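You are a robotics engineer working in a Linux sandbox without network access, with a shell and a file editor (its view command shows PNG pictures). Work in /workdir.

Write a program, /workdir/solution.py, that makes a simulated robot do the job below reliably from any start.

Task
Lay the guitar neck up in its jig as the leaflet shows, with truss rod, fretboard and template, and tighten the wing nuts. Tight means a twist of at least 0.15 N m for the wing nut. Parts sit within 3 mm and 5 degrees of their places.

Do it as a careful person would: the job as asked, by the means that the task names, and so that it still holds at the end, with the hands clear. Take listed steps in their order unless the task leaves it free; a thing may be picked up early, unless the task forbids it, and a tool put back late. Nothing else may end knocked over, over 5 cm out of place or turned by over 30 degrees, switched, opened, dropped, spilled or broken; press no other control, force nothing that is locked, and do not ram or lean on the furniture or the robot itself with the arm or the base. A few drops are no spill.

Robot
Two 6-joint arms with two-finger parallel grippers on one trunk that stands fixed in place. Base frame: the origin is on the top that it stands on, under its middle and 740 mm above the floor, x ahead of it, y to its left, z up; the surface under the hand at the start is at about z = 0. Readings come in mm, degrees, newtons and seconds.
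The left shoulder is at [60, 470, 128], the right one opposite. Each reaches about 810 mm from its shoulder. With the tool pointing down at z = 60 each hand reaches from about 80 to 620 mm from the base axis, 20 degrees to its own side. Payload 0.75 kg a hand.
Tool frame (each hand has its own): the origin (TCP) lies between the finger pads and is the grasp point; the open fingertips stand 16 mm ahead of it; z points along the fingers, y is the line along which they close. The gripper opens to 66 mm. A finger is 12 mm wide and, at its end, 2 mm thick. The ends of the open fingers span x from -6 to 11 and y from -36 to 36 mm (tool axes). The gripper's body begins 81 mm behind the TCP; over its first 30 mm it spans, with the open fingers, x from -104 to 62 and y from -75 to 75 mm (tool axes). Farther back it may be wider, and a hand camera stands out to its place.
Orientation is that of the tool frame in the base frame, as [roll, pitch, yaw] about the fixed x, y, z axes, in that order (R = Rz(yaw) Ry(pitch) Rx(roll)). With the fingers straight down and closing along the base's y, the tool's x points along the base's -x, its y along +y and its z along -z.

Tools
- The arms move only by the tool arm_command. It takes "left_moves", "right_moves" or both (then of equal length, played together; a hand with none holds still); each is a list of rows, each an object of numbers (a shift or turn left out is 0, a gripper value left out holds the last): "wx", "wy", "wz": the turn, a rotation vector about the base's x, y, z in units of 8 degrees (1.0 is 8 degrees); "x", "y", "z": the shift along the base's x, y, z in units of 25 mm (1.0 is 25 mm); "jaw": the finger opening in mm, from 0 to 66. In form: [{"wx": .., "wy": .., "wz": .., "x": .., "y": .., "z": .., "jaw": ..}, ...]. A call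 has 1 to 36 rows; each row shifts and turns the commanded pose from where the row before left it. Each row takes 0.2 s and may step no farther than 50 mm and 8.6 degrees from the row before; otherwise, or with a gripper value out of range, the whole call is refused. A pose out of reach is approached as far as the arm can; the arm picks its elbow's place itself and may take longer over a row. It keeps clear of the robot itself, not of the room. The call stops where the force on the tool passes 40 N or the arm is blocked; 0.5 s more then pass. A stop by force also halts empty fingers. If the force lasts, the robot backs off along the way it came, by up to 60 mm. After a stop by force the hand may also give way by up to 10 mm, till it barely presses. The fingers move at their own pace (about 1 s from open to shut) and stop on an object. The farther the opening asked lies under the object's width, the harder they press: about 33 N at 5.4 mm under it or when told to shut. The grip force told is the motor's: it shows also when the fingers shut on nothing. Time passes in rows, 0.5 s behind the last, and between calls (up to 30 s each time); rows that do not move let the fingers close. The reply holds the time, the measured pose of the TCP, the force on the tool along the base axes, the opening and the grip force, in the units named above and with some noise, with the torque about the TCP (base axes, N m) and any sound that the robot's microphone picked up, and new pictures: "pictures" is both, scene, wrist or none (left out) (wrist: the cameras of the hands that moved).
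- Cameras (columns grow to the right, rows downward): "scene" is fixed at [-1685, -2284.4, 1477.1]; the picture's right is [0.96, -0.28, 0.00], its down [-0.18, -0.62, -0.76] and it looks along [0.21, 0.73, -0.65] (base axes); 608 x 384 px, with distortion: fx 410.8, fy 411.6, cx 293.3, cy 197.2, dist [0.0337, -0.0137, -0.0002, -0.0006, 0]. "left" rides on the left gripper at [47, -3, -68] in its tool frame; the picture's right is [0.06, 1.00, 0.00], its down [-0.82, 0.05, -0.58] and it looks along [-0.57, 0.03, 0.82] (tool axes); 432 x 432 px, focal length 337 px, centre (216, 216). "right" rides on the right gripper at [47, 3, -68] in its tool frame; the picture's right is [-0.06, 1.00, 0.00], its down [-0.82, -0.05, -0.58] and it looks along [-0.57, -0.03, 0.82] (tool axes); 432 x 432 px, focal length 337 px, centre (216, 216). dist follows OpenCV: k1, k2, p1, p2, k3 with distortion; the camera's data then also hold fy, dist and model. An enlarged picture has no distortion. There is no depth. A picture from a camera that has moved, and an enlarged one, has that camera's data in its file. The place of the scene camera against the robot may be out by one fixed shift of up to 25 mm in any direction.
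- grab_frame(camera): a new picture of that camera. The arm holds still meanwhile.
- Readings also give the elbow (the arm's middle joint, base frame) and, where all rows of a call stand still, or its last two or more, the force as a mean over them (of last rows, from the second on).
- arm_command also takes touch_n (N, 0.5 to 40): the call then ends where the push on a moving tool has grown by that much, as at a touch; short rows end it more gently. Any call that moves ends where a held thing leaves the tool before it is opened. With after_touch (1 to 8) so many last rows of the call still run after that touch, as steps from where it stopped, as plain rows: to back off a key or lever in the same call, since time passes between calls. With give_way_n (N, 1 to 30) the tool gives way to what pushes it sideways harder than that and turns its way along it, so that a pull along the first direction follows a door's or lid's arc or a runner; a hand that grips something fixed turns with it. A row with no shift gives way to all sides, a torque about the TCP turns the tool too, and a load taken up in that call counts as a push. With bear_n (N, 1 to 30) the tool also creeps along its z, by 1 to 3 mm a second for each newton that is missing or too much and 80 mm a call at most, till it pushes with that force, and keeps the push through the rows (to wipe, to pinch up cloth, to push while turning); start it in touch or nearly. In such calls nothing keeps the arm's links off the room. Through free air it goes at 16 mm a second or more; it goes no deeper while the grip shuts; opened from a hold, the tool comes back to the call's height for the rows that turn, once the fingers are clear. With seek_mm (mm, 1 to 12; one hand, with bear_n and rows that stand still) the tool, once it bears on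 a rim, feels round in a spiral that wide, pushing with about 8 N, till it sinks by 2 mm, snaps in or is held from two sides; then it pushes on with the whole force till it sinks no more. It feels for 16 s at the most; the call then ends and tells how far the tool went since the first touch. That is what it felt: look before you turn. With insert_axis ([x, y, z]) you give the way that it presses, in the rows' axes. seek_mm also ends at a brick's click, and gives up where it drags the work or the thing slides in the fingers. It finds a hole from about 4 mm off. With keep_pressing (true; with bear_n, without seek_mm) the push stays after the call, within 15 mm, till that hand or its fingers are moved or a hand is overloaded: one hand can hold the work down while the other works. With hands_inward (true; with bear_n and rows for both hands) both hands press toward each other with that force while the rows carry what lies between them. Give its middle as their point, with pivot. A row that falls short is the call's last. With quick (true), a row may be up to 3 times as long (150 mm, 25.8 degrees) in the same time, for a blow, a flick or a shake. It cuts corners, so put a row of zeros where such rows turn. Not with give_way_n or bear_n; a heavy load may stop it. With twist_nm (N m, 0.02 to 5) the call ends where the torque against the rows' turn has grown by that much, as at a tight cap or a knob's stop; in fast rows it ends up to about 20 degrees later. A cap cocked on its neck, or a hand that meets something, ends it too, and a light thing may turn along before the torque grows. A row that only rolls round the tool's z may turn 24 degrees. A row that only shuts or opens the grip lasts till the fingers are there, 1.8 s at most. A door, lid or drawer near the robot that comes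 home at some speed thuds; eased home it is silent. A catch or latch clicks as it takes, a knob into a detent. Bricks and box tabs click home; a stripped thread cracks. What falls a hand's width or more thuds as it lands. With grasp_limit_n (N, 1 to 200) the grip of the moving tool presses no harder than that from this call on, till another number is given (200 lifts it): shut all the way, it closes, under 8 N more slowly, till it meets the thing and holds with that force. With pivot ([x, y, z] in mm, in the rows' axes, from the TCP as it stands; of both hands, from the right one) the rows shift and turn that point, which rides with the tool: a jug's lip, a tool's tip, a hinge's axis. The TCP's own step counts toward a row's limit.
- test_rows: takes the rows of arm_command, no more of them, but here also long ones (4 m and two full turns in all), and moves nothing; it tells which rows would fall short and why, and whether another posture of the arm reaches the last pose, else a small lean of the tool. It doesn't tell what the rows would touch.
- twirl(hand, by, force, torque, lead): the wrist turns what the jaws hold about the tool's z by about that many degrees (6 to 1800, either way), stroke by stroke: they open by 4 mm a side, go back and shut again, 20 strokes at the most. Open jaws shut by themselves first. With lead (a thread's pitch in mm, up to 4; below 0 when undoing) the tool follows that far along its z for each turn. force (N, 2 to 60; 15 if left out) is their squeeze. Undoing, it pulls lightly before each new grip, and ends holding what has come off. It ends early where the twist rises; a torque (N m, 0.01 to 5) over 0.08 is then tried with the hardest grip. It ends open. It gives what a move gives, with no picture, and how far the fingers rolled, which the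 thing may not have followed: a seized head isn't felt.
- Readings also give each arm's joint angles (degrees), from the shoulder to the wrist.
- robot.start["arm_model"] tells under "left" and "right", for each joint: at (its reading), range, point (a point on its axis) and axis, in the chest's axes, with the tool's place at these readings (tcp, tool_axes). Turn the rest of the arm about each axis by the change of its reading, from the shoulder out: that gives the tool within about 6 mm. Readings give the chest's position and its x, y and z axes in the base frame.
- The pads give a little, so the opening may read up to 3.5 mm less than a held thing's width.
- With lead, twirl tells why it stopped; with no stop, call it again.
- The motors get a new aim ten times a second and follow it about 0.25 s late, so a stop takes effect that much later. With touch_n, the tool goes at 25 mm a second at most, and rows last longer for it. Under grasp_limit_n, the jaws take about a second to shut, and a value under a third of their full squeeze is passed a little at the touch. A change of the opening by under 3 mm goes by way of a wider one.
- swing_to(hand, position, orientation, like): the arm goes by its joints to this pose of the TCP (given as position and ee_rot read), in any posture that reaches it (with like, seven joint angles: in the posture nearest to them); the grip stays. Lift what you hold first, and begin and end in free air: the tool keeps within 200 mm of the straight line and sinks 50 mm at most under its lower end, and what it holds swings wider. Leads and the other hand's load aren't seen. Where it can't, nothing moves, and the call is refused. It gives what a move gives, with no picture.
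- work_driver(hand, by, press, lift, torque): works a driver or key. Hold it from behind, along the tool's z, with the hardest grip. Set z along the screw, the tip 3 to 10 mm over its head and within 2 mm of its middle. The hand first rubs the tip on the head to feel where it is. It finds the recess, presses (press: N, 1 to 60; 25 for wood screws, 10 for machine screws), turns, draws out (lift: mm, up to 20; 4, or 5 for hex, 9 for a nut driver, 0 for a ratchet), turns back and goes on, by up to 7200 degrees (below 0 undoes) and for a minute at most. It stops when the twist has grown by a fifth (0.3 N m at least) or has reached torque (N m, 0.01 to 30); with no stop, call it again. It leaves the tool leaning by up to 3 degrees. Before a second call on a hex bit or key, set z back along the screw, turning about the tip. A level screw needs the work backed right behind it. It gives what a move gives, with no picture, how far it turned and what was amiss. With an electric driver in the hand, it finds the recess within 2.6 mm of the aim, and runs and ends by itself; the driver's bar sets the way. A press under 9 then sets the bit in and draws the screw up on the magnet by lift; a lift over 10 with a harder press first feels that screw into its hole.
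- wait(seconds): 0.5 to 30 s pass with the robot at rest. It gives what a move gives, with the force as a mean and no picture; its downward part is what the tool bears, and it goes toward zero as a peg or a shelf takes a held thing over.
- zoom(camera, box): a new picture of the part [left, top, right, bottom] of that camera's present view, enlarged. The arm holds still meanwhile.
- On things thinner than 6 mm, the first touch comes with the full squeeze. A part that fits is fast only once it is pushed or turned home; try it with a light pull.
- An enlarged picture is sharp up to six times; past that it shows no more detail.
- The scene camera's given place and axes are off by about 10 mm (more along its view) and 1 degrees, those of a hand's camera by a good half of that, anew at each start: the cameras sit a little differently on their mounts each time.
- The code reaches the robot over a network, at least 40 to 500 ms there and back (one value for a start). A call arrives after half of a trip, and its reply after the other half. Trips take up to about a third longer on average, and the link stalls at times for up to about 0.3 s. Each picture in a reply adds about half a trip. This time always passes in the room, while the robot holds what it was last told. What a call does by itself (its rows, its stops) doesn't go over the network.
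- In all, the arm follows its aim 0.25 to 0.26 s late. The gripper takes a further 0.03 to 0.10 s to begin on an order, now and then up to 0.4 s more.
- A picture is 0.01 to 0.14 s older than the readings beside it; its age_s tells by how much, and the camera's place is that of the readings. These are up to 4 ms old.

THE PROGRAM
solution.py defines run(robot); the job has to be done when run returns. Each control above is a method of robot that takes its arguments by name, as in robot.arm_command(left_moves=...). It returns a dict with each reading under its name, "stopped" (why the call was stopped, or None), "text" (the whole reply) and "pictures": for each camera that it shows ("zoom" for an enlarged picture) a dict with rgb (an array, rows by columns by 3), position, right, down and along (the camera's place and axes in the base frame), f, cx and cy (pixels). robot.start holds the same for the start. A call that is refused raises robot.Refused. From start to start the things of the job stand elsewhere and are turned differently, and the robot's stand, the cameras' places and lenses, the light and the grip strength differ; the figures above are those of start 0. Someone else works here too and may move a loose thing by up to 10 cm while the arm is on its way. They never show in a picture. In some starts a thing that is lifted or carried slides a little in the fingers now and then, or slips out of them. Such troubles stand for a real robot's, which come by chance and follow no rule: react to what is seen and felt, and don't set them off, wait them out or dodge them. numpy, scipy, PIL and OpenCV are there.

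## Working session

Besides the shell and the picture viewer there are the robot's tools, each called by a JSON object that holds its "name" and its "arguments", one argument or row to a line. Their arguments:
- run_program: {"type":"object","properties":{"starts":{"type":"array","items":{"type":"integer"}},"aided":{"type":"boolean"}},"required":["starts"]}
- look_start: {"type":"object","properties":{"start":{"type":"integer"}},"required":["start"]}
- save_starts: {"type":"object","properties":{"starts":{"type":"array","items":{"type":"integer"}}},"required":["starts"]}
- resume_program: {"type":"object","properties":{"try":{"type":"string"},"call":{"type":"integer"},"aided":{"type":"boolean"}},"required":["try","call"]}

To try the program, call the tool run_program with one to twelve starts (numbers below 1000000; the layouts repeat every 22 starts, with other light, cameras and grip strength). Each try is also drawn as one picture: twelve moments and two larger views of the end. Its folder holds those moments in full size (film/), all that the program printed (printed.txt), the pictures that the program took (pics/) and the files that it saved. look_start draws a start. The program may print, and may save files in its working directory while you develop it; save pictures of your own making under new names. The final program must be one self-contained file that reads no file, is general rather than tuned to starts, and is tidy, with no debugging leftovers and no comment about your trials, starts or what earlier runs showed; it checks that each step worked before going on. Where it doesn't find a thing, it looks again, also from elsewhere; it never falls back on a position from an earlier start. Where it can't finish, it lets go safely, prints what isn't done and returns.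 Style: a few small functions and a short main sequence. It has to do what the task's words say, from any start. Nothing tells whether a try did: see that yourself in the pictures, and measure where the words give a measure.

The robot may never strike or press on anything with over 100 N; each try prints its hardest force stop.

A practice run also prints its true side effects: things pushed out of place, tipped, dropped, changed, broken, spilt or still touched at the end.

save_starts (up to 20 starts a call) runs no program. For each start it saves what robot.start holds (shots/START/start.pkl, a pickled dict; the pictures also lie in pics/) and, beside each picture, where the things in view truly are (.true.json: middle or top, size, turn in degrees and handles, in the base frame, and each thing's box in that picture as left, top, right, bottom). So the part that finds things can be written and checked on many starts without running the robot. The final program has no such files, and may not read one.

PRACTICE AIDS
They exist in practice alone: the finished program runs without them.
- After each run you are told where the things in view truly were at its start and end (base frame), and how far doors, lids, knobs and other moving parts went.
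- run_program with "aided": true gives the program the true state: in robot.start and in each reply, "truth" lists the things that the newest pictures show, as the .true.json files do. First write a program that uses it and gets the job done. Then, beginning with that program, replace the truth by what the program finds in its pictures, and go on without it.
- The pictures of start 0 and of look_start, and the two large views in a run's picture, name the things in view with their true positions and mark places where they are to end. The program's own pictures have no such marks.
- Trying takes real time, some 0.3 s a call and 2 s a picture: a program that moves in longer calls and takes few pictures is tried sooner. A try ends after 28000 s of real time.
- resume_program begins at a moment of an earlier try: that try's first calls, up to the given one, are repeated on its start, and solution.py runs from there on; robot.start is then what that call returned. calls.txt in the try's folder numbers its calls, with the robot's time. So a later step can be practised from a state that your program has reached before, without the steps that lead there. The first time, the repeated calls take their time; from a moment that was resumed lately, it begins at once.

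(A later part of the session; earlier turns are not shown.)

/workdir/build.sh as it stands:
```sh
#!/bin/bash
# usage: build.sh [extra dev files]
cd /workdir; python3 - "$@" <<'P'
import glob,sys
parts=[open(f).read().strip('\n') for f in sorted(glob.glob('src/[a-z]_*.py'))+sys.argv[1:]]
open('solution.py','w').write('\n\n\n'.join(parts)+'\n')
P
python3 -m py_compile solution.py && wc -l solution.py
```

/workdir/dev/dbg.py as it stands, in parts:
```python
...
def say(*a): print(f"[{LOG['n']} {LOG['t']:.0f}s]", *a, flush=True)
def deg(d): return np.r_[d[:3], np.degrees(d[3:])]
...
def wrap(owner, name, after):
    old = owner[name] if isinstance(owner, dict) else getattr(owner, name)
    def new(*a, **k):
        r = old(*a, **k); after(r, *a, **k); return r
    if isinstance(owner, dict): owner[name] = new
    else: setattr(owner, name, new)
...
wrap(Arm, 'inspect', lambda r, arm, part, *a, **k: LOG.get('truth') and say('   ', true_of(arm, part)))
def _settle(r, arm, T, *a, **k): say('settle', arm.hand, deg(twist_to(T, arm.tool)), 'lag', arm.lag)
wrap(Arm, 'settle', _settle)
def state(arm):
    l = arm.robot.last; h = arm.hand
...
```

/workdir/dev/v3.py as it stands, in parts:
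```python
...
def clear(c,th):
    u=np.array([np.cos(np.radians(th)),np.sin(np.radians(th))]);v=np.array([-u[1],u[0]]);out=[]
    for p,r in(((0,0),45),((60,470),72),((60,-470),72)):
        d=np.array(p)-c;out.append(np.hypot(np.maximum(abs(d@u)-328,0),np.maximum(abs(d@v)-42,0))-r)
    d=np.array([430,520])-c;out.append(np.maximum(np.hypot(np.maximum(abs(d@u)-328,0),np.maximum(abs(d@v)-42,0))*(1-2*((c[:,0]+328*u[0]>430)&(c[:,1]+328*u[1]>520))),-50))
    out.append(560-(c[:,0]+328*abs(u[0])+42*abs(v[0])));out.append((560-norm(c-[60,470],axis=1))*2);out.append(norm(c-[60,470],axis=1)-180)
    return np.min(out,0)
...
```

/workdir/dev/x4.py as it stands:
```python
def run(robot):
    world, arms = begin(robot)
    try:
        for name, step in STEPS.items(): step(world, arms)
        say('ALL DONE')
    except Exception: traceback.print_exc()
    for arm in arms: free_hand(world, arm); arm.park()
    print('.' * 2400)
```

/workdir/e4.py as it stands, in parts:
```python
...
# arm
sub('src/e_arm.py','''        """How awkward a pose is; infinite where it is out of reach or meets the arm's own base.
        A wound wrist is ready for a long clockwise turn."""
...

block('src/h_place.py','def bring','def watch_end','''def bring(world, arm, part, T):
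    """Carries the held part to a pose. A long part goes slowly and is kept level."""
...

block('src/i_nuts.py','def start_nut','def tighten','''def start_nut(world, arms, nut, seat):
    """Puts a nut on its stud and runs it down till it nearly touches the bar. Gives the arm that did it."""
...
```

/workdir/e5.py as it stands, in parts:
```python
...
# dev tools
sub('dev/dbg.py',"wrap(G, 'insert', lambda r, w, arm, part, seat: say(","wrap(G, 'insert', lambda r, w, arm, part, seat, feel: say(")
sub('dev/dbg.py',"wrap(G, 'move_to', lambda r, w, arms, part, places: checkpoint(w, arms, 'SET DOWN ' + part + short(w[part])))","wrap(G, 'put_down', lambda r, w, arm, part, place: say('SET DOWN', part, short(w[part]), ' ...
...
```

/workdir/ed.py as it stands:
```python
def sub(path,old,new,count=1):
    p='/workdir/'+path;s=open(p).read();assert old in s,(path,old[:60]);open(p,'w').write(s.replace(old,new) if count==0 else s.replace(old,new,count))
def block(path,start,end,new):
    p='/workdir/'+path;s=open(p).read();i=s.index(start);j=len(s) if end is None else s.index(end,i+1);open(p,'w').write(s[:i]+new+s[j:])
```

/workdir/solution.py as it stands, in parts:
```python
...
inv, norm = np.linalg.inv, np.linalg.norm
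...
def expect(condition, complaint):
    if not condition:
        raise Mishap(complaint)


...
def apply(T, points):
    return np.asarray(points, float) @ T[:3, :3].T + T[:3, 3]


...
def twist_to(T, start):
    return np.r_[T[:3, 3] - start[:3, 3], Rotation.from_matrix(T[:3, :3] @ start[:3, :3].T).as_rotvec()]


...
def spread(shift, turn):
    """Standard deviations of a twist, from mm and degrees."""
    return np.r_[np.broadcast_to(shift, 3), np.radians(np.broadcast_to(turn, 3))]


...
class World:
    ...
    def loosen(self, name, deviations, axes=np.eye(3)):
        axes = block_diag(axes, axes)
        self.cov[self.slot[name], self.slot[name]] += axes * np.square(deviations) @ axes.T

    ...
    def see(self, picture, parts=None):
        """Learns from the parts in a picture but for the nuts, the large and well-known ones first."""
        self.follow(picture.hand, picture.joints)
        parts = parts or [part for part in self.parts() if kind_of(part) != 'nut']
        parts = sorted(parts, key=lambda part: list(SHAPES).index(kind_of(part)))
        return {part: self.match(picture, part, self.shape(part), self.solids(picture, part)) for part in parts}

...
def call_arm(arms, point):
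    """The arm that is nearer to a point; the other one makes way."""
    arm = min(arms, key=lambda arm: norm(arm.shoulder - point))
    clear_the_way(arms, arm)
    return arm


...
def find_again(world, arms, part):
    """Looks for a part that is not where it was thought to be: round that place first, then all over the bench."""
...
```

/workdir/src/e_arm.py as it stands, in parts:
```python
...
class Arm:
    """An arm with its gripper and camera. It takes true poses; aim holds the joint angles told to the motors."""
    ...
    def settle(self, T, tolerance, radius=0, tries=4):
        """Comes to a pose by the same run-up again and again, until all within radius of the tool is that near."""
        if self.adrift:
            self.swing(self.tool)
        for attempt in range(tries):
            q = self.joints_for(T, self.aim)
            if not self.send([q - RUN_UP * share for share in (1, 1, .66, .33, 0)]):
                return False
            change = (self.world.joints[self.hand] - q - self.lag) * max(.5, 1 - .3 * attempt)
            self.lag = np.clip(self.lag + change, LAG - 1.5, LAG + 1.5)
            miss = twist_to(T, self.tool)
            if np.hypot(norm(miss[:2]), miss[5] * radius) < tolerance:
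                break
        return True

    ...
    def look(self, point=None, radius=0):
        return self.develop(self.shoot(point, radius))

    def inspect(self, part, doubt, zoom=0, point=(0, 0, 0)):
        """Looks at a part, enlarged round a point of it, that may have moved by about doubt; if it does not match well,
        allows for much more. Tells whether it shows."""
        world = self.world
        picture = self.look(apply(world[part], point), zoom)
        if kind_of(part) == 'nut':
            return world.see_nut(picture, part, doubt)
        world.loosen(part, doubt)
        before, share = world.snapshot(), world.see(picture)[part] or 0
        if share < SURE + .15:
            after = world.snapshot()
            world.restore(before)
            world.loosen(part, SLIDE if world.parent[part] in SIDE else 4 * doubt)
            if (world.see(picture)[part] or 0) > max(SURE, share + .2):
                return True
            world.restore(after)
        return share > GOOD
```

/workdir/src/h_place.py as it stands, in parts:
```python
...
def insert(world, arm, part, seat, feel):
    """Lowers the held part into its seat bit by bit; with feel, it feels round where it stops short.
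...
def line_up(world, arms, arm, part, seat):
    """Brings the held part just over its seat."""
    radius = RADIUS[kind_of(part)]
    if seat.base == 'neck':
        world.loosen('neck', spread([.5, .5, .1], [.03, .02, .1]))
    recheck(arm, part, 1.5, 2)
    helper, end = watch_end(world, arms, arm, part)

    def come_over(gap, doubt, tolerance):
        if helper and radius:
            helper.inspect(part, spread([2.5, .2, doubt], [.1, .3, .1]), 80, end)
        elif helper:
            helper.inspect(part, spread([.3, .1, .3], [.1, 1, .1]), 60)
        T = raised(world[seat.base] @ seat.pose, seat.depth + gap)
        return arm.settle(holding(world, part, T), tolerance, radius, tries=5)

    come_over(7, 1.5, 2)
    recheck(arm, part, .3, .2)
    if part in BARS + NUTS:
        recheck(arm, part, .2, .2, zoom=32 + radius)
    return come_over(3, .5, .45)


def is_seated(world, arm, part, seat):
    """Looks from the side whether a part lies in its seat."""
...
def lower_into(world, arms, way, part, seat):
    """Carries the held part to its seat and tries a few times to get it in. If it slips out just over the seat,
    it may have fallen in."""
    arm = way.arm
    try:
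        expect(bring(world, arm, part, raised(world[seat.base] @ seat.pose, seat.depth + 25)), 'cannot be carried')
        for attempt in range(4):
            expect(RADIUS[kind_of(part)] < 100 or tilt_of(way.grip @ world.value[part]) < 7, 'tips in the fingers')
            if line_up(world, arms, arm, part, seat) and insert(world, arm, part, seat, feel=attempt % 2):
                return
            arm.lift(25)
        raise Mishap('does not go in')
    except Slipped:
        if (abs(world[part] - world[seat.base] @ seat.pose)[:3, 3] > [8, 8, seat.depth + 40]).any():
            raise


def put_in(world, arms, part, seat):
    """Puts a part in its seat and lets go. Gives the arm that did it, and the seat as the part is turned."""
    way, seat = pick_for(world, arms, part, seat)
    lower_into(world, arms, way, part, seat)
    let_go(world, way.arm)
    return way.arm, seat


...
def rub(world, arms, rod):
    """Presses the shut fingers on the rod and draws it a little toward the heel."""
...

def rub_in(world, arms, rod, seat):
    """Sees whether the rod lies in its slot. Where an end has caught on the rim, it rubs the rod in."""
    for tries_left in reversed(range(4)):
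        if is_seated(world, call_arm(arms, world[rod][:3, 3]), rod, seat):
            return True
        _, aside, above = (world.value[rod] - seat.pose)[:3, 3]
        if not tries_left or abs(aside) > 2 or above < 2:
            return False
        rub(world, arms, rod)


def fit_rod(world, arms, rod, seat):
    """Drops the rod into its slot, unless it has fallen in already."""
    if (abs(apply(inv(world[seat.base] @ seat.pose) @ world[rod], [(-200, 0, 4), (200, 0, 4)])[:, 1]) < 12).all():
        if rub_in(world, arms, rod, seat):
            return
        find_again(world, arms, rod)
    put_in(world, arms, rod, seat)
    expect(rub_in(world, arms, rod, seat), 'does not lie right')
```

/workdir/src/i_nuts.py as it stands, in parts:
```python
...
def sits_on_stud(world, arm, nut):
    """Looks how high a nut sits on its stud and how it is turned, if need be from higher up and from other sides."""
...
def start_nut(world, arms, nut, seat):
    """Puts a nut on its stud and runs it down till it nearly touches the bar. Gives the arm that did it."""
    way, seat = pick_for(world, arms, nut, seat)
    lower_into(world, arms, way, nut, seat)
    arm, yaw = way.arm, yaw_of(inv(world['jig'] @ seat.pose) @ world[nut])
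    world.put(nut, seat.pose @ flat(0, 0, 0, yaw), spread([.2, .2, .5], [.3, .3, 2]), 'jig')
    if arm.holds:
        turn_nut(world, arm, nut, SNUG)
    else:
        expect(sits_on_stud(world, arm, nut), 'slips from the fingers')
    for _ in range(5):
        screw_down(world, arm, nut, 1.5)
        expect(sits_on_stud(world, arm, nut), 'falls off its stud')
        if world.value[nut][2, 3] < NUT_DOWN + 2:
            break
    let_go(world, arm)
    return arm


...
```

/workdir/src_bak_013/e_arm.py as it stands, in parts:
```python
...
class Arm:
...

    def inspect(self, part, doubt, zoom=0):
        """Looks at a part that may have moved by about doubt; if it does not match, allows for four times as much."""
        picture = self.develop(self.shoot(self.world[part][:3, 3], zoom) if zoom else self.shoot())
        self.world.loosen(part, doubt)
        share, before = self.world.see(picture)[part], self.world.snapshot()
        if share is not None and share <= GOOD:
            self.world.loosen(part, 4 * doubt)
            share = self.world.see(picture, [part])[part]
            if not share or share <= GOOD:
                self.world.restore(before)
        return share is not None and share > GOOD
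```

```bash
cd /workdir; cp -r src src_bak_031; cat > e7.py <<'E'
from ed import *
# helper's look at the end of a long part: no wide second match
sub('src/h_place.py',"""            helper.inspect(part, spread([2.5, .2, doubt], [.1, .3, .1]), 80, end)
""","""            world.loosen(part, spread([2.5, .2, doubt], [.1, .3, .1]))
            world.see(helper.look(apply(world[part], end), 80))
""")
sub('src/e_arm.py','''    def inspect(self, part, doubt, zoom=0, point=(0, 0, 0)):
        """Looks at a part, enlarged round a point of it, that may have moved by about doubt; if it does not match well,
        allows for much more. Tells whether it shows."""
        world = self.world
        picture = self.look(apply(world[part], point), zoom)
''','''    def inspect(self, part, doubt, zoom=0):
        """Looks at a part that may have moved by about doubt; if it does not match well, allows for much more.
        Tells whether it shows."""
        world = self.world
        picture = self.look(world[part][:3, 3], zoom)
''')
# settling
sub('src/h_place.py',"""    def come_over(gap, doubt, tolerance):""","""    def come_over(gap, doubt, tolerance, tries):""")
sub('src/h_place.py',"tolerance, radius, tries=5)","tolerance, radius, tries)")
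sub('src/h_place.py',"come_over(7, 1.5, 2)","come_over(7, 1.5, 2, 5)")
sub('src/h_place.py',"come_over(3, .5, .45)","come_over(3, .5, .45, 12)")
sub('src/e_arm.py',"max(.5, 1 - .3 * attempt)","max(.3, 1 / (1 + attempt / 2))")
# rod
sub('src/h_place.py',"""            if line_up(world, arms, arm, part, seat) and insert(world, arm, part, seat, feel=attempt % 2):
""","""            feel = attempt % 2 and not seat.fall
            if line_up(world, arms, arm, part, seat) and insert(world, arm, part, seat, feel):
""")
block('src/h_place.py','def rub_in(',None,'''def fit_rod(world, arms, rod, seat):
    """Drops the rod into its slot, unless it has fallen in already. Where an end catches on the rim, it rubs it in."""
    def lies_in():
        return is_seated(world, call_arm(arms, world[rod][:3, 3]), rod, seat)

    if (abs(apply(inv(world[seat.base] @ seat.pose) @ world[rod], [(-200, 0, 4), (200, 0, 4)])[:, 1]) < 12).all():
        if lies_in():
            return
        find_again(world, arms, rod)
    put_in(world, arms, rod, seat)
    if not lies_in():
        _, aside, above = (world.value[rod] - seat.pose)[:3, 3]
        expect(abs(aside) < 2 < above, 'does not lie right')
        rub(world, arms, rod)
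        expect(lies_in(), 'does not lie right')
''')
# nuts: the count of turns is surer than the look
sub('src/i_nuts.py','''    """Puts a nut on its stud and runs it down till it nearly touches the bar. Gives the arm that did it."""''',
'''    """Puts a nut on its stud and runs it down till it nearly touches the bar, by the count of its turns unless a look
    belies that. Gives the arm that did it."""''')
sub('src/i_nuts.py','''        expect(sits_on_stud(world, arm, nut), 'falls off its stud')
''','''        counted = world.value[nut][2, 3]
        expect(sits_on_stud(world, arm, nut), 'falls off its stud')
        if abs(world.value[nut][2, 3] - counted) < 3:
            world.value[nut][2, 3] = counted
''')
sub('dev/dbg.py',"""def _settle(r, arm, T, *a, **k): say('settle', arm.hand, deg(twist_to(T, arm.tool)), 'lag', arm.lag)
wrap(Arm, 'settle', _settle)
""","""TRIES = []
wrap(Arm, 'send', lambda r, arm, *a, **k: TRIES.append(arm.tool))
_old_settle = Arm.settle
def _settle(arm, T, tolerance, radius=0, tries=4):
    TRIES.clear(); r = _old_settle(arm, T, tolerance, radius, tries)
    say('settle', arm.hand, deg(twist_to(T, arm.tool)), 'lag', arm.lag)
    if tolerance < .5: say('TRIES', arm.load, ' '.join('%.1f,%.1f,%.1f' % (*twist_to(T, X)[:2], twist_to(T, X)[5] * radius) for X in TRIES))
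    return r
Arm.settle = _settle
""")
E
python3 e7.py; grep -n "inspect(" src/*.py | cut -c1-170; ./build.sh; python3 dev/fake.py 0; python3 dev/fake.py 1; awk 'length>120' solution.py; ./build.sh dev/dbg.py dev/x4.py
```

```text
src/e_arm.py:264:    def inspect(self, part, doubt, zoom=0):
src/g_take.py:101:    return arm.inspect(part, spread([shift, shift, .1], [.05, .05, turn]), zoom=70 * (RADIUS[kind_of(part)] == 0))
src/h_place.py:30:    return arm.inspect(part, spread([shift, shift / 4, shift], [turn / 3, turn, turn / 3]), zoom)
src/h_place.py:98:            helper.inspect(part, spread([.3, .1, .3], [.1, 1, .1]), 60)
src/h_place.py:117:            seen |= arm.inspect(part, spread([.5, .3, 1], [.2, .2, .1]), zoom=60 * (radius == 0))
src/h_place.py:190:        arm.inspect(seat.base, spread([1, .7, .1], [.03, .02, .15]))
src/i_nuts.py:52:        if arm.inspect(nut, spread([.1, .1, 2], [.05, .05, 1]), zoom=50):
1961 solution.py
2108 solution.py
```

{"name": "run_program", "arguments": {
  "starts": [57,58,59,60,61,62,63,64,65,67,68,69],
  "aided": true
}}

```text
start 57: the program ran to its end; ended at 1208 s after 767 calls; force stops 0; side effects: order leaflet was pushed out of place; picture: runs/032_start57/film.png
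truly, at the start (base frame, mm): routed neck blank middle [178.0, 5.0, 13.0], turned -79.0 degrees; truss rod middle [474.0, 344.0, 17.0], turned -91.0 degrees; drilled fretboard middle [537.0, 343.0, 15.0], turned -91.0 degrees; peghead template middle [517.0, -189.0, 15.0], turned -101.0 degrees; clamp bar middle [509.0, 73.0, 8.0], turned -84.0 degrees; clamp bar middle [509.0, -49.0, 8.0], turned -94.0 degrees; wing nut middle [343.0, 630.0, 9.0], turned 104.0 degrees; wing nut middle [94.0, 605.0, 9.0], turned -146.0 degrees; wing nut middle [203.0, 519.0, 9.0], turned -74.0 degrees; wing nut middle [391.0, 622.0, 9.0], turned 121.0 degrees; string pack middle [318.0, -610.0, 9.0], turned -93.0 degrees; fretboard rest middle [512.0, 343.0, 6.0], turned -91.0 degrees; leaflet middle [507.0, -720.0, 133.0], turned -90.0 degrees; pin block middle [361.0, -221.0, 9.0], turned -90.0 degrees; template rest middle [518.0, -188.0, 6.0], turned -101.0 degrees; leaflet middle [694.0, 188.0, 133.0], turned -92.0 degrees
truly, at the end (base frame, mm): routed neck blank middle [368.0, 162.0, 31.0], turned -90.0 degrees; locating pin middle [383.0, 465.0, 43.0], turned 119.0 degrees; locating pin middle [355.0, 79.0, 43.0], turned 112.0 degrees; drilled fretboard middle [368.0, 254.0, 43.0], turned -90.0 degrees; peghead template middle [368.0, -67.0, 37.0], turned -90.0 degrees; clamp bar middle [368.0, 369.0, 54.0], turned -90.0 degrees; clamp bar middle [368.0, 169.0, 54.0], turned -90.0 degrees; wing nut middle [322.0, 370.0, 72.0], turned 29.0 degrees; wing nut middle [46.0, 568.0, 9.0], turned -150.0 degrees; wing nut middle [414.0, 170.0, 72.0], turned -16.0 degrees; wing nut middle [414.0, 370.0, 72.0], turned 177.0 degrees; pin block middle [360.0, -218.0, 9.0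], turned -89.0 degrees; string pack middle [318.0, -610.0, 9.0], turned -93.0 degrees; fretboard rest middle [512.0, 343.0, 6.0], turned -91.0 degrees; upper cross brace middle [368.0, 705.0, 8.0], turned 0.0 degrees; template rest middle [518.0, -188.0, 6.0], turned -101.0 degrees
", line 1327, in find_again
    raise Trouble(f'{part} is lost')
<run_path>.Trouble: nut 3 is lost
.................................................................................................................................................................................................................................................................................................................................................................................................................................................................................................................................................................................................................................................................................................................................................................................................................................................................................................................................................................................................................................................................................................................................................................................................................................................................................................................................................................................................................................................................................................................................................................................................................................................................................................................................................................................................................................................................................................................................................................................................................................................................................................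...............................................................................................................................................................................................................................................................................................................................................................................................

start 58: the program ran to its end; ended at 1292 s after 778 calls; force stops 0; side effects: none; picture: runs/032_start58/film.png
truly, at the start (base frame, mm): routed neck blank middle [182.0, 24.0, 13.0], turned 102.0 degrees; truss rod middle [458.0, 227.0, 17.0], turned -88.0 degrees; drilled fretboard middle [521.0, 228.0, 15.0], turned -88.0 degrees; peghead template middle [494.0, -303.0, 15.0], turned -94.0 degrees; clamp bar middle [514.0, -68.0, 8.0], turned -78.0 degrees; clamp bar middle [589.0, -221.0, 8.0], turned 168.0 degrees; fretboard rest middle [496.0, 228.0, 6.0], turned -88.0 degrees; pin block middle [323.0, -357.0, 9.0], turned -101.0 degrees; leaflet middle [692.0, 70.0, 133.0], turned -90.0 degrees
truly, at the end (base frame, mm): routed neck blank middle [368.0, 62.0, 31.0], turned -90.0 degrees; drilled fretboard middle [368.0, 154.0, 43.0], turned -90.0 degrees; peghead template middle [368.0, -168.0, 37.0], turned -90.0 degrees; clamp bar middle [367.0, 269.0, 54.0], turned 90.0 degrees; clamp bar middle [367.0, 70.0, 54.0], turned 89.0 degrees; wing nut middle [414.0, 70.0, 71.0], turned 150.0 degrees; wing nut middle [414.0, 270.0, 71.0], turned -64.0 degrees; wing nut middle [322.0, 70.0, 71.0], turned -119.0 degrees; pin block middle [325.0, -357.0, 9.0], turned -101.0 degrees; upper cross brace middle [368.0, 605.0, 8.0], turned 0.0 degrees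; template rest middle [495.0, -302.0, 6.0], turned -94.0 degrees; lower cross brace middle [368.0, 655.0, 8.0], turned 0.0 degrees; fretboard rest middle [496.0, 228.0, 6.0], turned -88.0 degrees; string pack middle [318.0, -710.0, 9.0], turned -93.0 degrees
M [-0.03, -0.02, -0.01] w 54.2
[777 1290s] CHECKPOINT TIGHT nut 1 True cpu 49
[777 1290s] ALL DONE
.........................................................................................................................................................................................................................................................................................................................................................................................................................................................................................................................................................................................................................................................................................................................................................................................................................................................................................................................................................................................................................................................................................................................................................................................................................................................................................................................................................................................................................................................................................................................................................................................................................................................................................................................................................................................................................................................................................................................................................................................................................................................................................................................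.......................................................................................................................................................................................................................................................................................................................................................................

start 59: the program ran to its end; ended at 1557 s after 800 calls; force stops 0; side effects: none; picture: runs/032_start59/film.png
truly, at the start (base frame, mm): routed neck blank middle [219.0, -86.0, 13.0], turned -94.0 degrees; truss rod middle [467.0, 189.0, 17.0], turned -89.0 degrees; drilled fretboard middle [530.0, 190.0, 15.0], turned -89.0 degrees; peghead template middle [532.0, -321.0, 15.0], turned -83.0 degrees; clamp bar middle [526.0, -98.0, 8.0], turned -104.0 degrees; clamp bar middle [519.0, -160.0, 8.0], turned -91.0 degrees; fretboard rest middle [505.0, 189.0, 6.0], turned -89.0 degrees; template rest middle [532.0, -320.0, 6.0], turned -83.0 degrees; pin block middle [390.0, -431.0, 9.0], turned -79.0 degrees; leaflet middle [698.0, 43.0, 133.0], turned -90.0 degrees
truly, at the end (base frame, mm): routed neck blank middle [368.0, 12.0, 31.0], turned -90.0 degrees; drilled fretboard middle [368.0, 104.0, 43.0], turned -90.0 degrees; peghead template middle [366.0, -219.0, 37.0], turned -90.0 degrees; clamp bar middle [367.0, 219.0, 54.0], turned 90.0 degrees; clamp bar middle [367.0, 19.0, 54.0], turned -90.0 degrees; wing nut middle [322.0, 20.0, 71.0], turned 124.0 degrees; wing nut middle [322.0, 220.0, 71.0], turned -86.0 degrees; pin block middle [393.0, -430.0, 9.0], turned -79.0 degrees; upper cross brace middle [368.0, 555.0, 8.0], turned 0.0 degrees; lower cross brace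 middle [368.0, 605.0, 8.0], turned 0.0 degrees; template rest middle [532.0, -320.0, 6.0], turned -83.0 degrees; fretboard rest middle [505.0, 189.0, 6.0], turned -89.0 degrees; string pack middle [318.0, -760.0, 9.0], turned -93.0 degrees
 M [-0.1, -0.05, -0.02] w 54.3
[799 1555s] CHECKPOINT TIGHT nut 2 True cpu 50
[799 1555s] ALL DONE
............................................................................................................................................................................................................................................................................................................................................................................................................................................................................................................................................................................................................................................................................................................................................................................................................................................................................................................................................................................................................................................................................................................................................................................................................................................................................................................................................................................................................................................................................................................................................................................................................................................................................................................................................................................................................................................................................................................................................................................................................................................................................................................................................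....................................................................................................................................................................................................................................................................................................................................................

start 60: the program ran to its end; ended at 1340 s after 789 calls; force stops 0; side effects: none; picture: runs/032_start60/film.png
truly, at the start (base frame, mm): routed neck blank middle [240.0, 54.0, 13.0], turned -90.0 degrees; truss rod middle [462.0, 248.0, 17.0], turned -87.0 degrees; drilled fretboard middle [525.0, 252.0, 15.0], turned -87.0 degrees; peghead template middle [507.0, -262.0, 15.0], turned -77.0 degrees; clamp bar middle [523.0, -94.0, 8.0], turned 154.0 degrees; clamp bar middle [611.0, -248.0, 8.0], turned 175.0 degrees; fretboard rest middle [500.0, 250.0, 6.0], turned -87.0 degrees; pin block middle [372.0, -353.0, 9.0], turned -97.0 degrees; leaflet middle [694.0, 88.0, 133.0], turned -88.0 degrees
truly, at the end (base frame, mm): routed neck blank middle [368.0, 63.0, 31.0], turned -90.0 degrees; drilled fretboard middle [368.0, 155.0, 43.0], turned -90.0 degrees; peghead template middle [368.0, -167.0, 37.0], turned -90.0 degrees; clamp bar middle [367.0, 269.0, 54.0], turned -90.0 degrees; clamp bar middle [367.0, 70.0, 54.0], turned 91.0 degrees; wing nut middle [414.0, 70.0, 71.0], turned -87.0 degrees; wing nut middle [322.0, 70.0, 71.0], turned -53.0 degrees; pin block middle [374.0, -353.0, 9.0], turned -97.0 degrees; upper cross brace middle [368.0, 605.0, 8.0], turned 0.0 degrees; lower cross brace middle [368.0, 655.0, 8.0], turned 0.0 degrees; fretboard rest middle [500.0, 250.0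, 6.0], turned -87.0 degrees; template rest middle [506.0, -257.0, 6.0], turned -77.0 degrees; string pack middle [318.0, -710.0, 9.0], turned -93.0 degrees
] M [-0.13, 0.03, 0.02] w 53.7
[788 1337s] CHECKPOINT TIGHT nut 3 True cpu 60
[788 1337s] ALL DONE
................................................................................................................................................................................................................................................................................................................................................................................................................................................................................................................................................................................................................................................................................................................................................................................................................................................................................................................................................................................................................................................................................................................................................................................................................................................................................................................................................................................................................................................................................................................................................................................................................................................................................................................................................................................................................................................................................................................................................................................................................................................................................................................................................................................................................................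................................................................................................................................................................................................................................................................

start 61: the program ran to its end; ended at 1273 s after 770 calls; force stops 0; side effects: none; picture: runs/032_start61/film.png
truly, at the start (base frame, mm): routed neck blank middle [145.0, -12.0, 13.0], turned 89.0 degrees; truss rod middle [465.0, 130.0, 17.0], turned -90.0 degrees; drilled fretboard middle [528.0, 130.0, 15.0], turned -90.0 degrees; peghead template middle [509.0, -342.0, 15.0], turned -111.0 degrees; clamp bar middle [508.0, -157.0, 8.0], turned -95.0 degrees; clamp bar middle [260.0, -146.0, 8.0], turned 178.0 degrees; wing nut middle [608.0, 231.0, 9.0], turned 64.0 degrees; fretboard rest middle [503.0, 130.0, 6.0], turned -90.0 degrees; template rest middle [510.0, -341.0, 6.0], turned -111.0 degrees; pin block middle [335.0, -457.0, 9.0], turned -113.0 degrees; leaflet middle [692.0, -30.0, 133.0], turned -90.0 degrees
truly, at the end (base frame, mm): routed neck blank middle [368.0, -37.0, 31.0], turned -90.0 degrees; drilled fretboard middle [368.0, 55.0, 43.0], turned -90.0 degrees; peghead template middle [367.0, -267.0, 37.0], turned -90.0 degrees; clamp bar middle [369.0, -29.0, 54.0], turned -90.0 degrees; clamp bar middle [368.0, 171.0, 54.0], turned -90.0 degrees; wing nut middle [322.0, 170.0, 71.0], turned 91.0 degrees; wing nut middle [322.0, -30.0, 71.0], turned -60.0 degrees; wing nut middle [414.0, -30.0, 71.0], turned 0.0 degrees; pin block middle [335.0, -458.0, 9.0], turned -113.0 degrees; upper cross brace middle [368.0, 505.0, 8.0], turned 0.0 degrees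; lower cross brace middle [368.0, 555.0, 8.0], turned 0.0 degrees; template rest middle [510.0, -341.0, 6.0], turned -111.0 degrees; straight brace middle [518.0, 520.0, 8.0], turned -90.0 degrees; fretboard rest middle [503.0, 130.0, 6.0], turned -90.0 degrees
0] M [0.07, 0.0, -0.03] w 53.6
[769 1271s] CHECKPOINT TIGHT nut 2 True cpu 50
[769 1271s] ALL DONE
......................................................................................................................................................................................................................................................................................................................................................................................................................................................................................................................................................................................................................................................................................................................................................................................................................................................................................................................................................................................................................................................................................................................................................................................................................................................................................................................................................................................................................................................................................................................................................................................................................................................................................................................................................................................................................................................................................................................................................................................................................................................................................................................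..........................................................................................................................................................................................................................................................................................................................................................................

start 62: the program ran to its end; ended at 1257 s after 753 calls; force stops 0; side effects: none; picture: runs/032_start62/film.png
truly, at the start (base frame, mm): routed neck blank middle [136.0, 34.0, 13.0], turned 86.0 degrees; truss rod middle [475.0, 140.0, 17.0], turned -91.0 degrees; drilled fretboard middle [538.0, 138.0, 15.0], turned -91.0 degrees; peghead template middle [546.0, -385.0, 15.0], turned -56.0 degrees; clamp bar middle [257.0, -12.0, 8.0], turned 150.0 degrees; clamp bar middle [515.0, -246.0, 8.0], turned -95.0 degrees; wing nut middle [254.0, 357.0, 9.0], turned 50.0 degrees; wing nut middle [258.0, 153.0, 9.0], turned 174.0 degrees; fretboard rest middle [513.0, 139.0, 6.0], turned -91.0 degrees; pin block middle [383.0, -442.0, 9.0], turned -100.0 degrees; leaflet middle [692.0, -30.0, 133.0], turned -90.0 degrees; upper cross brace middle [368.0, 505.0, 8.0], turned 0.0 degrees
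truly, at the end (base frame, mm): routed neck blank middle [368.0, -38.0, 31.0], turned -90.0 degrees; drilled fretboard middle [368.0, 54.0, 43.0], turned -90.0 degrees; peghead template middle [368.0, -268.0, 37.0], turned -90.0 degrees; clamp bar middle [367.0, 169.0, 54.0], turned -90.0 degrees; clamp bar middle [367.0, -29.0, 54.0], turned -89.0 degrees; wing nut middle [322.0, -30.0, 72.0], turned -43.0 degrees; wing nut middle [414.0, 170.0, 71.0], turned -90.0 degrees; pin block middle [387.0, -442.0, 9.0], turned -100.0 degrees; upper cross brace middle [368.0, 505.0, 8.0], turned 0.0 degrees; lower cross brace middle [368.0, 555.0, 8.0], turned 0.0 degrees; template rest middle [546.0, -383.0, 6.0], turned -56.0 degrees; fretboard rest middle [513.0, 139.0, 6.0], turned -91.0 degrees
M [-0.04, -0.04, -0.02] w 54.2
[752 1256s] CHECKPOINT TIGHT nut 0 True cpu 49
[752 1256s] ALL DONE
......................................................................................................................................................................................................................................................................................................................................................................................................................................................................................................................................................................................................................................................................................................................................................................................................................................................................................................................................................................................................................................................................................................................................................................................................................................................................................................................................................................................................................................................................................................................................................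..........................................................................................................................................................................................................................................................................................................................................................................................................................................................................................................................................................................................................................................................................................................................................................................................................................................................................................................................................

start 63: the program ran to its end; ended at 1315 s after 755 calls; force stops 0; side effects: none; picture: runs/032_start63/film.png
truly, at the start (base frame, mm): routed neck blank middle [155.0, -63.0, 13.0], turned -88.0 degrees; truss rod middle [425.0, 133.0, 17.0], turned -92.0 degrees; drilled fretboard middle [488.0, 131.0, 15.0], turned -92.0 degrees; peghead template middle [504.0, -382.0, 15.0], turned -83.0 degrees; clamp bar middle [463.0, -148.0, 8.0], turned -81.0 degrees; clamp bar middle [466.0, -227.0, 8.0], turned -96.0 degrees; fretboard rest middle [463.0, 132.0, 6.0], turned -92.0 degrees; pin block middle [295.0, -461.0, 9.0], turned -100.0 degrees; leaflet middle [642.0, -23.0, 133.0], turned -90.0 degrees
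truly, at the end (base frame, mm): routed neck blank middle [318.0, -37.0, 31.0], turned -90.0 degrees; locating pin middle [303.0, -119.0, 43.0], turned -61.0 degrees; drilled fretboard middle [317.0, 57.0, 43.0], turned -90.0 degrees; peghead template middle [317.0, -267.0, 37.0], turned -90.0 degrees; clamp bar middle [318.0, 171.0, 54.0], turned 90.0 degrees; clamp bar middle [317.0, -30.0, 54.0], turned -89.0 degrees; wing nut middle [364.0, -30.0, 71.0], turned 33.0 degrees; wing nut middle [364.0, 170.0, 71.0], turned 158.0 degrees; wing nut middle [272.0, -30.0, 71.0], turned 157.0 degrees; pin block middle [297.0, -461.0, 9.0], turned -100.0 degrees; upper cross brace middle [318.0, 505.0, 8.0], turned 0.0 degrees; lower cross brace middle [318.0, 555.0, 8.0], turned 0.0 degrees; template rest middle [505.0, -381.0, 6.0], turned -83.0 degrees; fretboard rest middle [463.0, 132.0, 6.0], turned -92.0 degrees
 M [-0.03, -0.06, 0.06] w 54.0
[754 1313s] CHECKPOINT TIGHT nut 3 True cpu 50
[754 1313s] ALL DONE
...........................................................................................................................................................................................................................................................................................................................................................................................................................................................................................................................................................................................................................................................................................................................................................................................................................................................................................................................................................................................................................................................................................................................................................................................................................................................................................................................................................................................................................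.....................................................................................................................................................................................................................................................................................................................................................................................................................................................................................................................................................................................................................................................................................................................................................................................................................................................................................................................................................................................................................................................................

start 64: the program ran to its end; ended at 1501 s after 845 calls; force stops 0; side effects: none; picture: runs/032_start64/film.png
truly, at the start (base frame, mm): routed neck blank middle [182.0, -113.0, 13.0], turned -92.0 degrees; truss rod middle [418.0, 87.0, 17.0], turned -90.0 degrees; locating pin middle [304.0, -473.0, 22.0], turned 95.0 degrees; locating pin middle [348.0, -470.0, 22.0], turned 95.0 degrees; drilled fretboard middle [481.0, 87.0, 15.0], turned -90.0 degrees; peghead template middle [481.0, -426.0, 15.0], turned -74.0 degrees; clamp bar middle [476.0, -187.0, 8.0], turned -89.0 degrees; clamp bar middle [465.0, -262.0, 8.0], turned -82.0 degrees; fretboard rest middle [456.0, 87.0, 6.0], turned -90.0 degrees; pin block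 middle [326.0, -472.0, 9.0], turned -85.0 degrees; leaflet middle [646.0, -95.0, 133.0], turned -90.0 degrees
truly, at the end (base frame, mm): routed neck blank middle [318.0, -88.0, 31.0], turned -90.0 degrees; drilled fretboard middle [318.0, 5.0, 43.0], turned -90.0 degrees; peghead template middle [316.0, -319.0, 37.0], turned -90.0 degrees; clamp bar middle [317.0, 121.0, 54.0], turned -90.0 degrees; clamp bar middle [319.0, -79.0, 54.0], turned -90.0 degrees; wing nut middle [272.0, -80.0, 71.0], turned 63.0 degrees; wing nut middle [364.0, -80.0, 71.0], turned 1.0 degrees; upper cross brace middle [318.0, 455.0, 8.0], turned 0.0 degrees; pin block middle [330.0, -471.0, 9.0], turned -85.0 degrees; lower cross brace middle [318.0, 505.0, 8.0], turned 0.0 degrees; straight brace middle [468.0, 470.0, 8.0], turned -90.0 degrees; template rest middle [481.0, -425.0, 6.0], turned -74.0 degrees; fretboard rest middle [456.0, 87.0, 6.0], turned -90.0 degrees
] M [0.08, 0.01, -0.07] w 54.3
[844 1499s] CHECKPOINT TIGHT nut 0 True cpu 57
[844 1499s] ALL DONE
............................................................................................................................................................................................................................................................................................................................................................................................................................................................................................................................................................................................................................................................................................................................................................................................................................................................................................................................................................................................................................................................................................................................................................................................................................................................................................................................................................................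....................................................................................................................................................................................................................................................................................................................................................................................................................................................................................................................................................................................................................................................................................................................................................................................................................................................................................................................................................................................................................................................................................................................

start 65: the program ran to its end; ended at 1442 s after 828 calls; force stops 0; side effects: none; picture: runs/032_start65/film.png
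truly, at the start (base frame, mm): routed neck blank middle [239.0, -70.0, 13.0], turned -90.0 degrees; truss rod middle [460.0, 59.0, 17.0], turned -92.0 degrees; drilled fretboard middle [523.0, 56.0, 15.0], turned -92.0 degrees; peghead template middle [542.0, -386.0, 15.0], turned -98.0 degrees; clamp bar middle [513.0, -205.0, 8.0], turned -90.0 degrees; clamp bar middle [513.0, -265.0, 8.0], turned -90.0 degrees; wing nut middle [63.0, 56.0, 9.0], turned 60.0 degrees; wing nut middle [258.0, 408.0, 9.0], turned -169.0 degrees; wing nut middle [315.0, 339.0, 9.0], turned -5.0 degrees; wing nut middle [368.0, 294.0, 9.0], turned 1.0 degrees; fretboard rest middle [498.0, 57.0, 6.0], turned -92.0 degrees; pin block middle [324.0, -495.0, 9.0], turned -118.0 degrees; template rest middle [544.0, -385.0, 6.0], turned -98.0 degrees; leaflet middle [684.0, -66.0, 133.0], turned -90.0 degrees
truly, at the end (base frame, mm): routed neck blank middle [368.0, -88.0, 31.0], turned -90.0 degrees; drilled fretboard middle [368.0, 4.0, 43.0], turned -90.0 degrees; peghead template middle [366.0, -319.0, 37.0], turned -90.0 degrees; clamp bar middle [369.0, 119.0, 54.0], turned 90.0 degrees; clamp bar middle [367.0, -79.0, 54.0], turned -90.0 degrees; wing nut middle [414.0, -80.0, 71.0], turned -124.0 degrees; wing nut middle [322.0, -80.0, 71.0], turned 0.0 degrees; wing nut middle [322.0, 120.0, 71.0], turned 90.0 degrees; wing nut middle [414.0, 120.0, 71.0], turned 158.0 degrees; upper cross brace middle [368.0, 455.0, 8.0], turned 0.0 degrees; pin block middle [324.0, -495.0, 9.0], turned -119.0 degrees; lower cross brace middle [368.0, 505.0, 8.0], turned 0.0 degrees; straight brace middle [518.0, 470.0, 8.0], turned -90.0 degrees; template rest middle [543.0, -385.0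, 6.0], turned -98.0 degrees
M [-0.04, -0.03, -0.03] w 53.9
[827 1440s] CHECKPOINT TIGHT nut 2 True cpu 65
[827 1440s] ALL DONE
................................................................................................................................................................................................................................................................................................................................................................................................................................................................................................................................................................................................................................................................................................................................................................................................................................................................................................................................................................................................................................................................................................................................................................................................................................................................................................................................................................................................................................................................................................................................................................................................................................................................................................................................................................................................................................................................................................................................................................................................................................................................................................................................................................................................................................................................................................................................................................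................................................................................................................................

start 67: the program ran to its end; ended at 1283 s after 701 calls; force stops 0; side effects: order leaflet was pushed out of place; picture: runs/032_start67/film.png
truly, at the start (base frame, mm): routed neck blank middle [225.0, 78.0, 13.0], turned -92.0 degrees; truss rod middle [475.0, 302.0, 17.0], turned -92.0 degrees; locating pin middle [373.0, -303.0, 22.0], turned 83.0 degrees; locating pin middle [417.0, -308.0, 22.0], turned 83.0 degrees; drilled fretboard middle [538.0, 299.0, 15.0], turned -92.0 degrees; peghead template middle [497.0, -189.0, 15.0], turned -89.0 degrees; clamp bar middle [506.0, -11.0, 8.0], turned -96.0 degrees; clamp bar middle [513.0, -65.0, 8.0], turned -90.0 degrees; fretboard rest middle [513.0, 300.0, 6.0], turned -92.0 degrees; template rest middle [498.0, -188.0, 6.0], turned -89.0 degrees; pin block middle [395.0, -306.0, 9.0], turned -97.0 degrees; leaflet middle [696.0, 141.0, 133.0], turned -91.0 degrees
truly, at the end (base frame, mm): routed neck blank middle [367.0, 113.0, 31.0], turned -90.0 degrees; locating pin middle [353.0, 30.0, 43.0], turned -128.0 degrees; locating pin middle [384.0, 415.0, 43.0], turned -85.0 degrees; drilled fretboard middle [368.0, 206.0, 43.0], turned -90.0 degrees; peghead template middle [366.0, -117.0, 37.0], turned -90.0 degrees; clamp bar middle [368.0, 320.0, 54.0], turned -90.0 degrees; clamp bar middle [369.0, 119.0, 54.0], turned -90.0 degrees; wing nut middle [322.0, 320.0, 72.0], turned 178.0 degrees; wing nut middle [250.0, -63.0, 6.0], turned 53.0 degrees; pin block middle [397.0, -304.0, 9.0], turned -98.0 degrees; fretboard rest middle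 [513.0, 300.0, 6.0], turned -92.0 degrees; string pack middle [318.0, -660.0, 9.0], turned -93.0 degrees; upper cross brace middle [368.0, 655.0, 8.0], turned 0.0 degrees; template rest middle [498.0, -188.0, 6.0], turned -89.0 degrees; lower cross brace middle [368.0, 705.0, 8.0], turned 0.0 degrees
", line 1327, in find_again
    raise Trouble(f'{part} is lost')
<run_path>.Trouble: nut 1 is lost
..............................................................................................................................................................................................................................................................................................................................................................................................................................................................................................................................................................................................................................................................................................................................................................................................................................................................................................................................................................................................................................................................................................................................................................................................................................................................................................................................................................................................................................................................................................................................................................................................................................................................................................................................................................................................................................................................................................................................................................................................................................................................................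..................................................................................................................................................................................................................................................................................................................................................................................................................

start 68: the program ran to its end; ended at 1263 s after 837 calls; force stops 0; side effects: none; picture: runs/032_start68/film.png
truly, at the start (base frame, mm): routed neck blank middle [227.0, -75.0, 13.0], turned -87.0 degrees; truss rod middle [459.0, 142.0, 17.0], turned -90.0 degrees; locating pin middle [388.0, -433.0, 22.0], turned 91.0 degrees; drilled fretboard middle [522.0, 142.0, 15.0], turned -90.0 degrees; peghead template middle [495.0, -343.0, 15.0], turned -87.0 degrees; clamp bar middle [514.0, -152.0, 8.0], turned -87.0 degrees; clamp bar middle [553.0, -213.0, 8.0], turned 102.0 degrees; fretboard rest middle [497.0, 142.0, 6.0], turned -90.0 degrees; leaflet middle [698.0, 73.0, 133.0], turned -89.0 degrees; pin block middle [366.0, -433.0, 9.0], turned -89.0 degrees
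truly, at the end (base frame, mm): routed neck blank middle [368.0, -37.0, 31.0], turned -90.0 degrees; truss rod middle [368.0, 66.0, 39.0], turned -90.0 degrees; locating pin middle [344.0, -434.0, 22.0], turned 91.0 degrees; locating pin middle [388.0, -433.0, 22.0], turned 91.0 degrees; drilled fretboard middle [522.0, 141.0, 15.0], turned -90.0 degrees; peghead template middle [495.0, -343.0, 15.0], turned -87.0 degrees; clamp bar middle [514.0, -152.0, 8.0], turned -87.0 degrees; clamp bar middle [553.0, -213.0, 8.0], turned 102.0 degrees; pin block middle [366.0, -433.0, 9.0], turned -89.0 degrees; upper cross brace middle [368.0, 505.0, 8.0], turned 0.0 degrees; lower cross brace middle [368.0, 555.0, 8.0], turned 0.0 degrees; template rest middle [496.0, -342.0, 6.0], turned -87.0 degrees; fretboard rest middle [497.0, 141.0, 6.0], turned -90.0 degrees
persist
    raise Trouble(f'{part} {mishap}') from None
<run_path>.Trouble: rod does not lie right
..................................................................................................................................................................................................................................................................................................................................................................................................................................................................................................................................................................................................................................................................................................................................................................................................................................................................................................................................................................................................................................................................................................................................................................................................................................................................................................................................................................................................................................................................................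..............................................................................................................................................................................................................................................................................................................................................................................................................................................................................................................................................................................................................................................................................................................................................................................................................................................................................................................................................................................................................

start 69: the program ran to its end; ended at 1814 s after 888 calls; force stops 0; side effects: none; picture: runs/032_start69/film.png
truly, at the start (base frame, mm): routed neck blank middle [174.0, -31.0, 13.0], turned -95.0 degrees; truss rod middle [474.0, 230.0, 17.0], turned -93.0 degrees; drilled fretboard middle [537.0, 226.0, 15.0], turned -93.0 degrees; peghead template middle [554.0, -281.0, 15.0], turned -76.0 degrees; clamp bar middle [510.0, -55.0, 8.0], turned -93.0 degrees; clamp bar middle [514.0, -125.0, 8.0], turned 78.0 degrees; pin block middle [320.0, -359.0, 9.0], turned -87.0 degrees; fretboard rest middle [512.0, 227.0, 6.0], turned -93.0 degrees; template rest middle [555.0, -280.0, 6.0], turned -76.0 degrees; leaflet middle [692.0, 72.0, 133.0], turned -90.0 degrees
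truly, at the end (base frame, mm): routed neck blank middle [368.0, 63.0, 31.0], turned -90.0 degrees; drilled fretboard middle [368.0, 157.0, 43.0], turned -90.0 degrees; peghead template middle [368.0, -167.0, 37.0], turned -90.0 degrees; clamp bar middle [369.0, 269.0, 54.0], turned -90.0 degrees; clamp bar middle [367.0, 69.0, 54.0], turned 90.0 degrees; wing nut middle [322.0, 70.0, 71.0], turned 99.0 degrees; wing nut middle [414.0, 270.0, 71.0], turned 173.0 degrees; wing nut middle [414.0, 70.0, 71.0], turned -9.0 degrees; pin block middle [321.0, -359.0, 9.0], turned -87.0 degrees; upper cross brace middle [368.0, 605.0, 8.0], turned 0.0 degrees; fretboard rest middle [512.0, 227.0, 6.0], turned -93.0 degrees; template rest middle [555.0, -279.0, 6.0], turned -76.0 degrees; string pack middle [318.0, -710.0, 9.0], turned -93.0 degrees
] M [-0.05, -0.05, 0.0] w 54.1
[887 1811s] CHECKPOINT TIGHT nut 3 True cpu 63
[887 1811s] ALL DONE
....................................................................................................................................................................................................................................................................................................................................................................................................................................................................................................................................................................................................................................................................................................................................................................................................................................................................................................................................................................................................................................................................................................................................................................................................................................................................................................................................................................................................................................................................................................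............................................................................................................................................................................................................................................................................................................................................................................................................................................................................................................................................................................................................................................................................................................................................................................................................................................................................................................................................................................................
```

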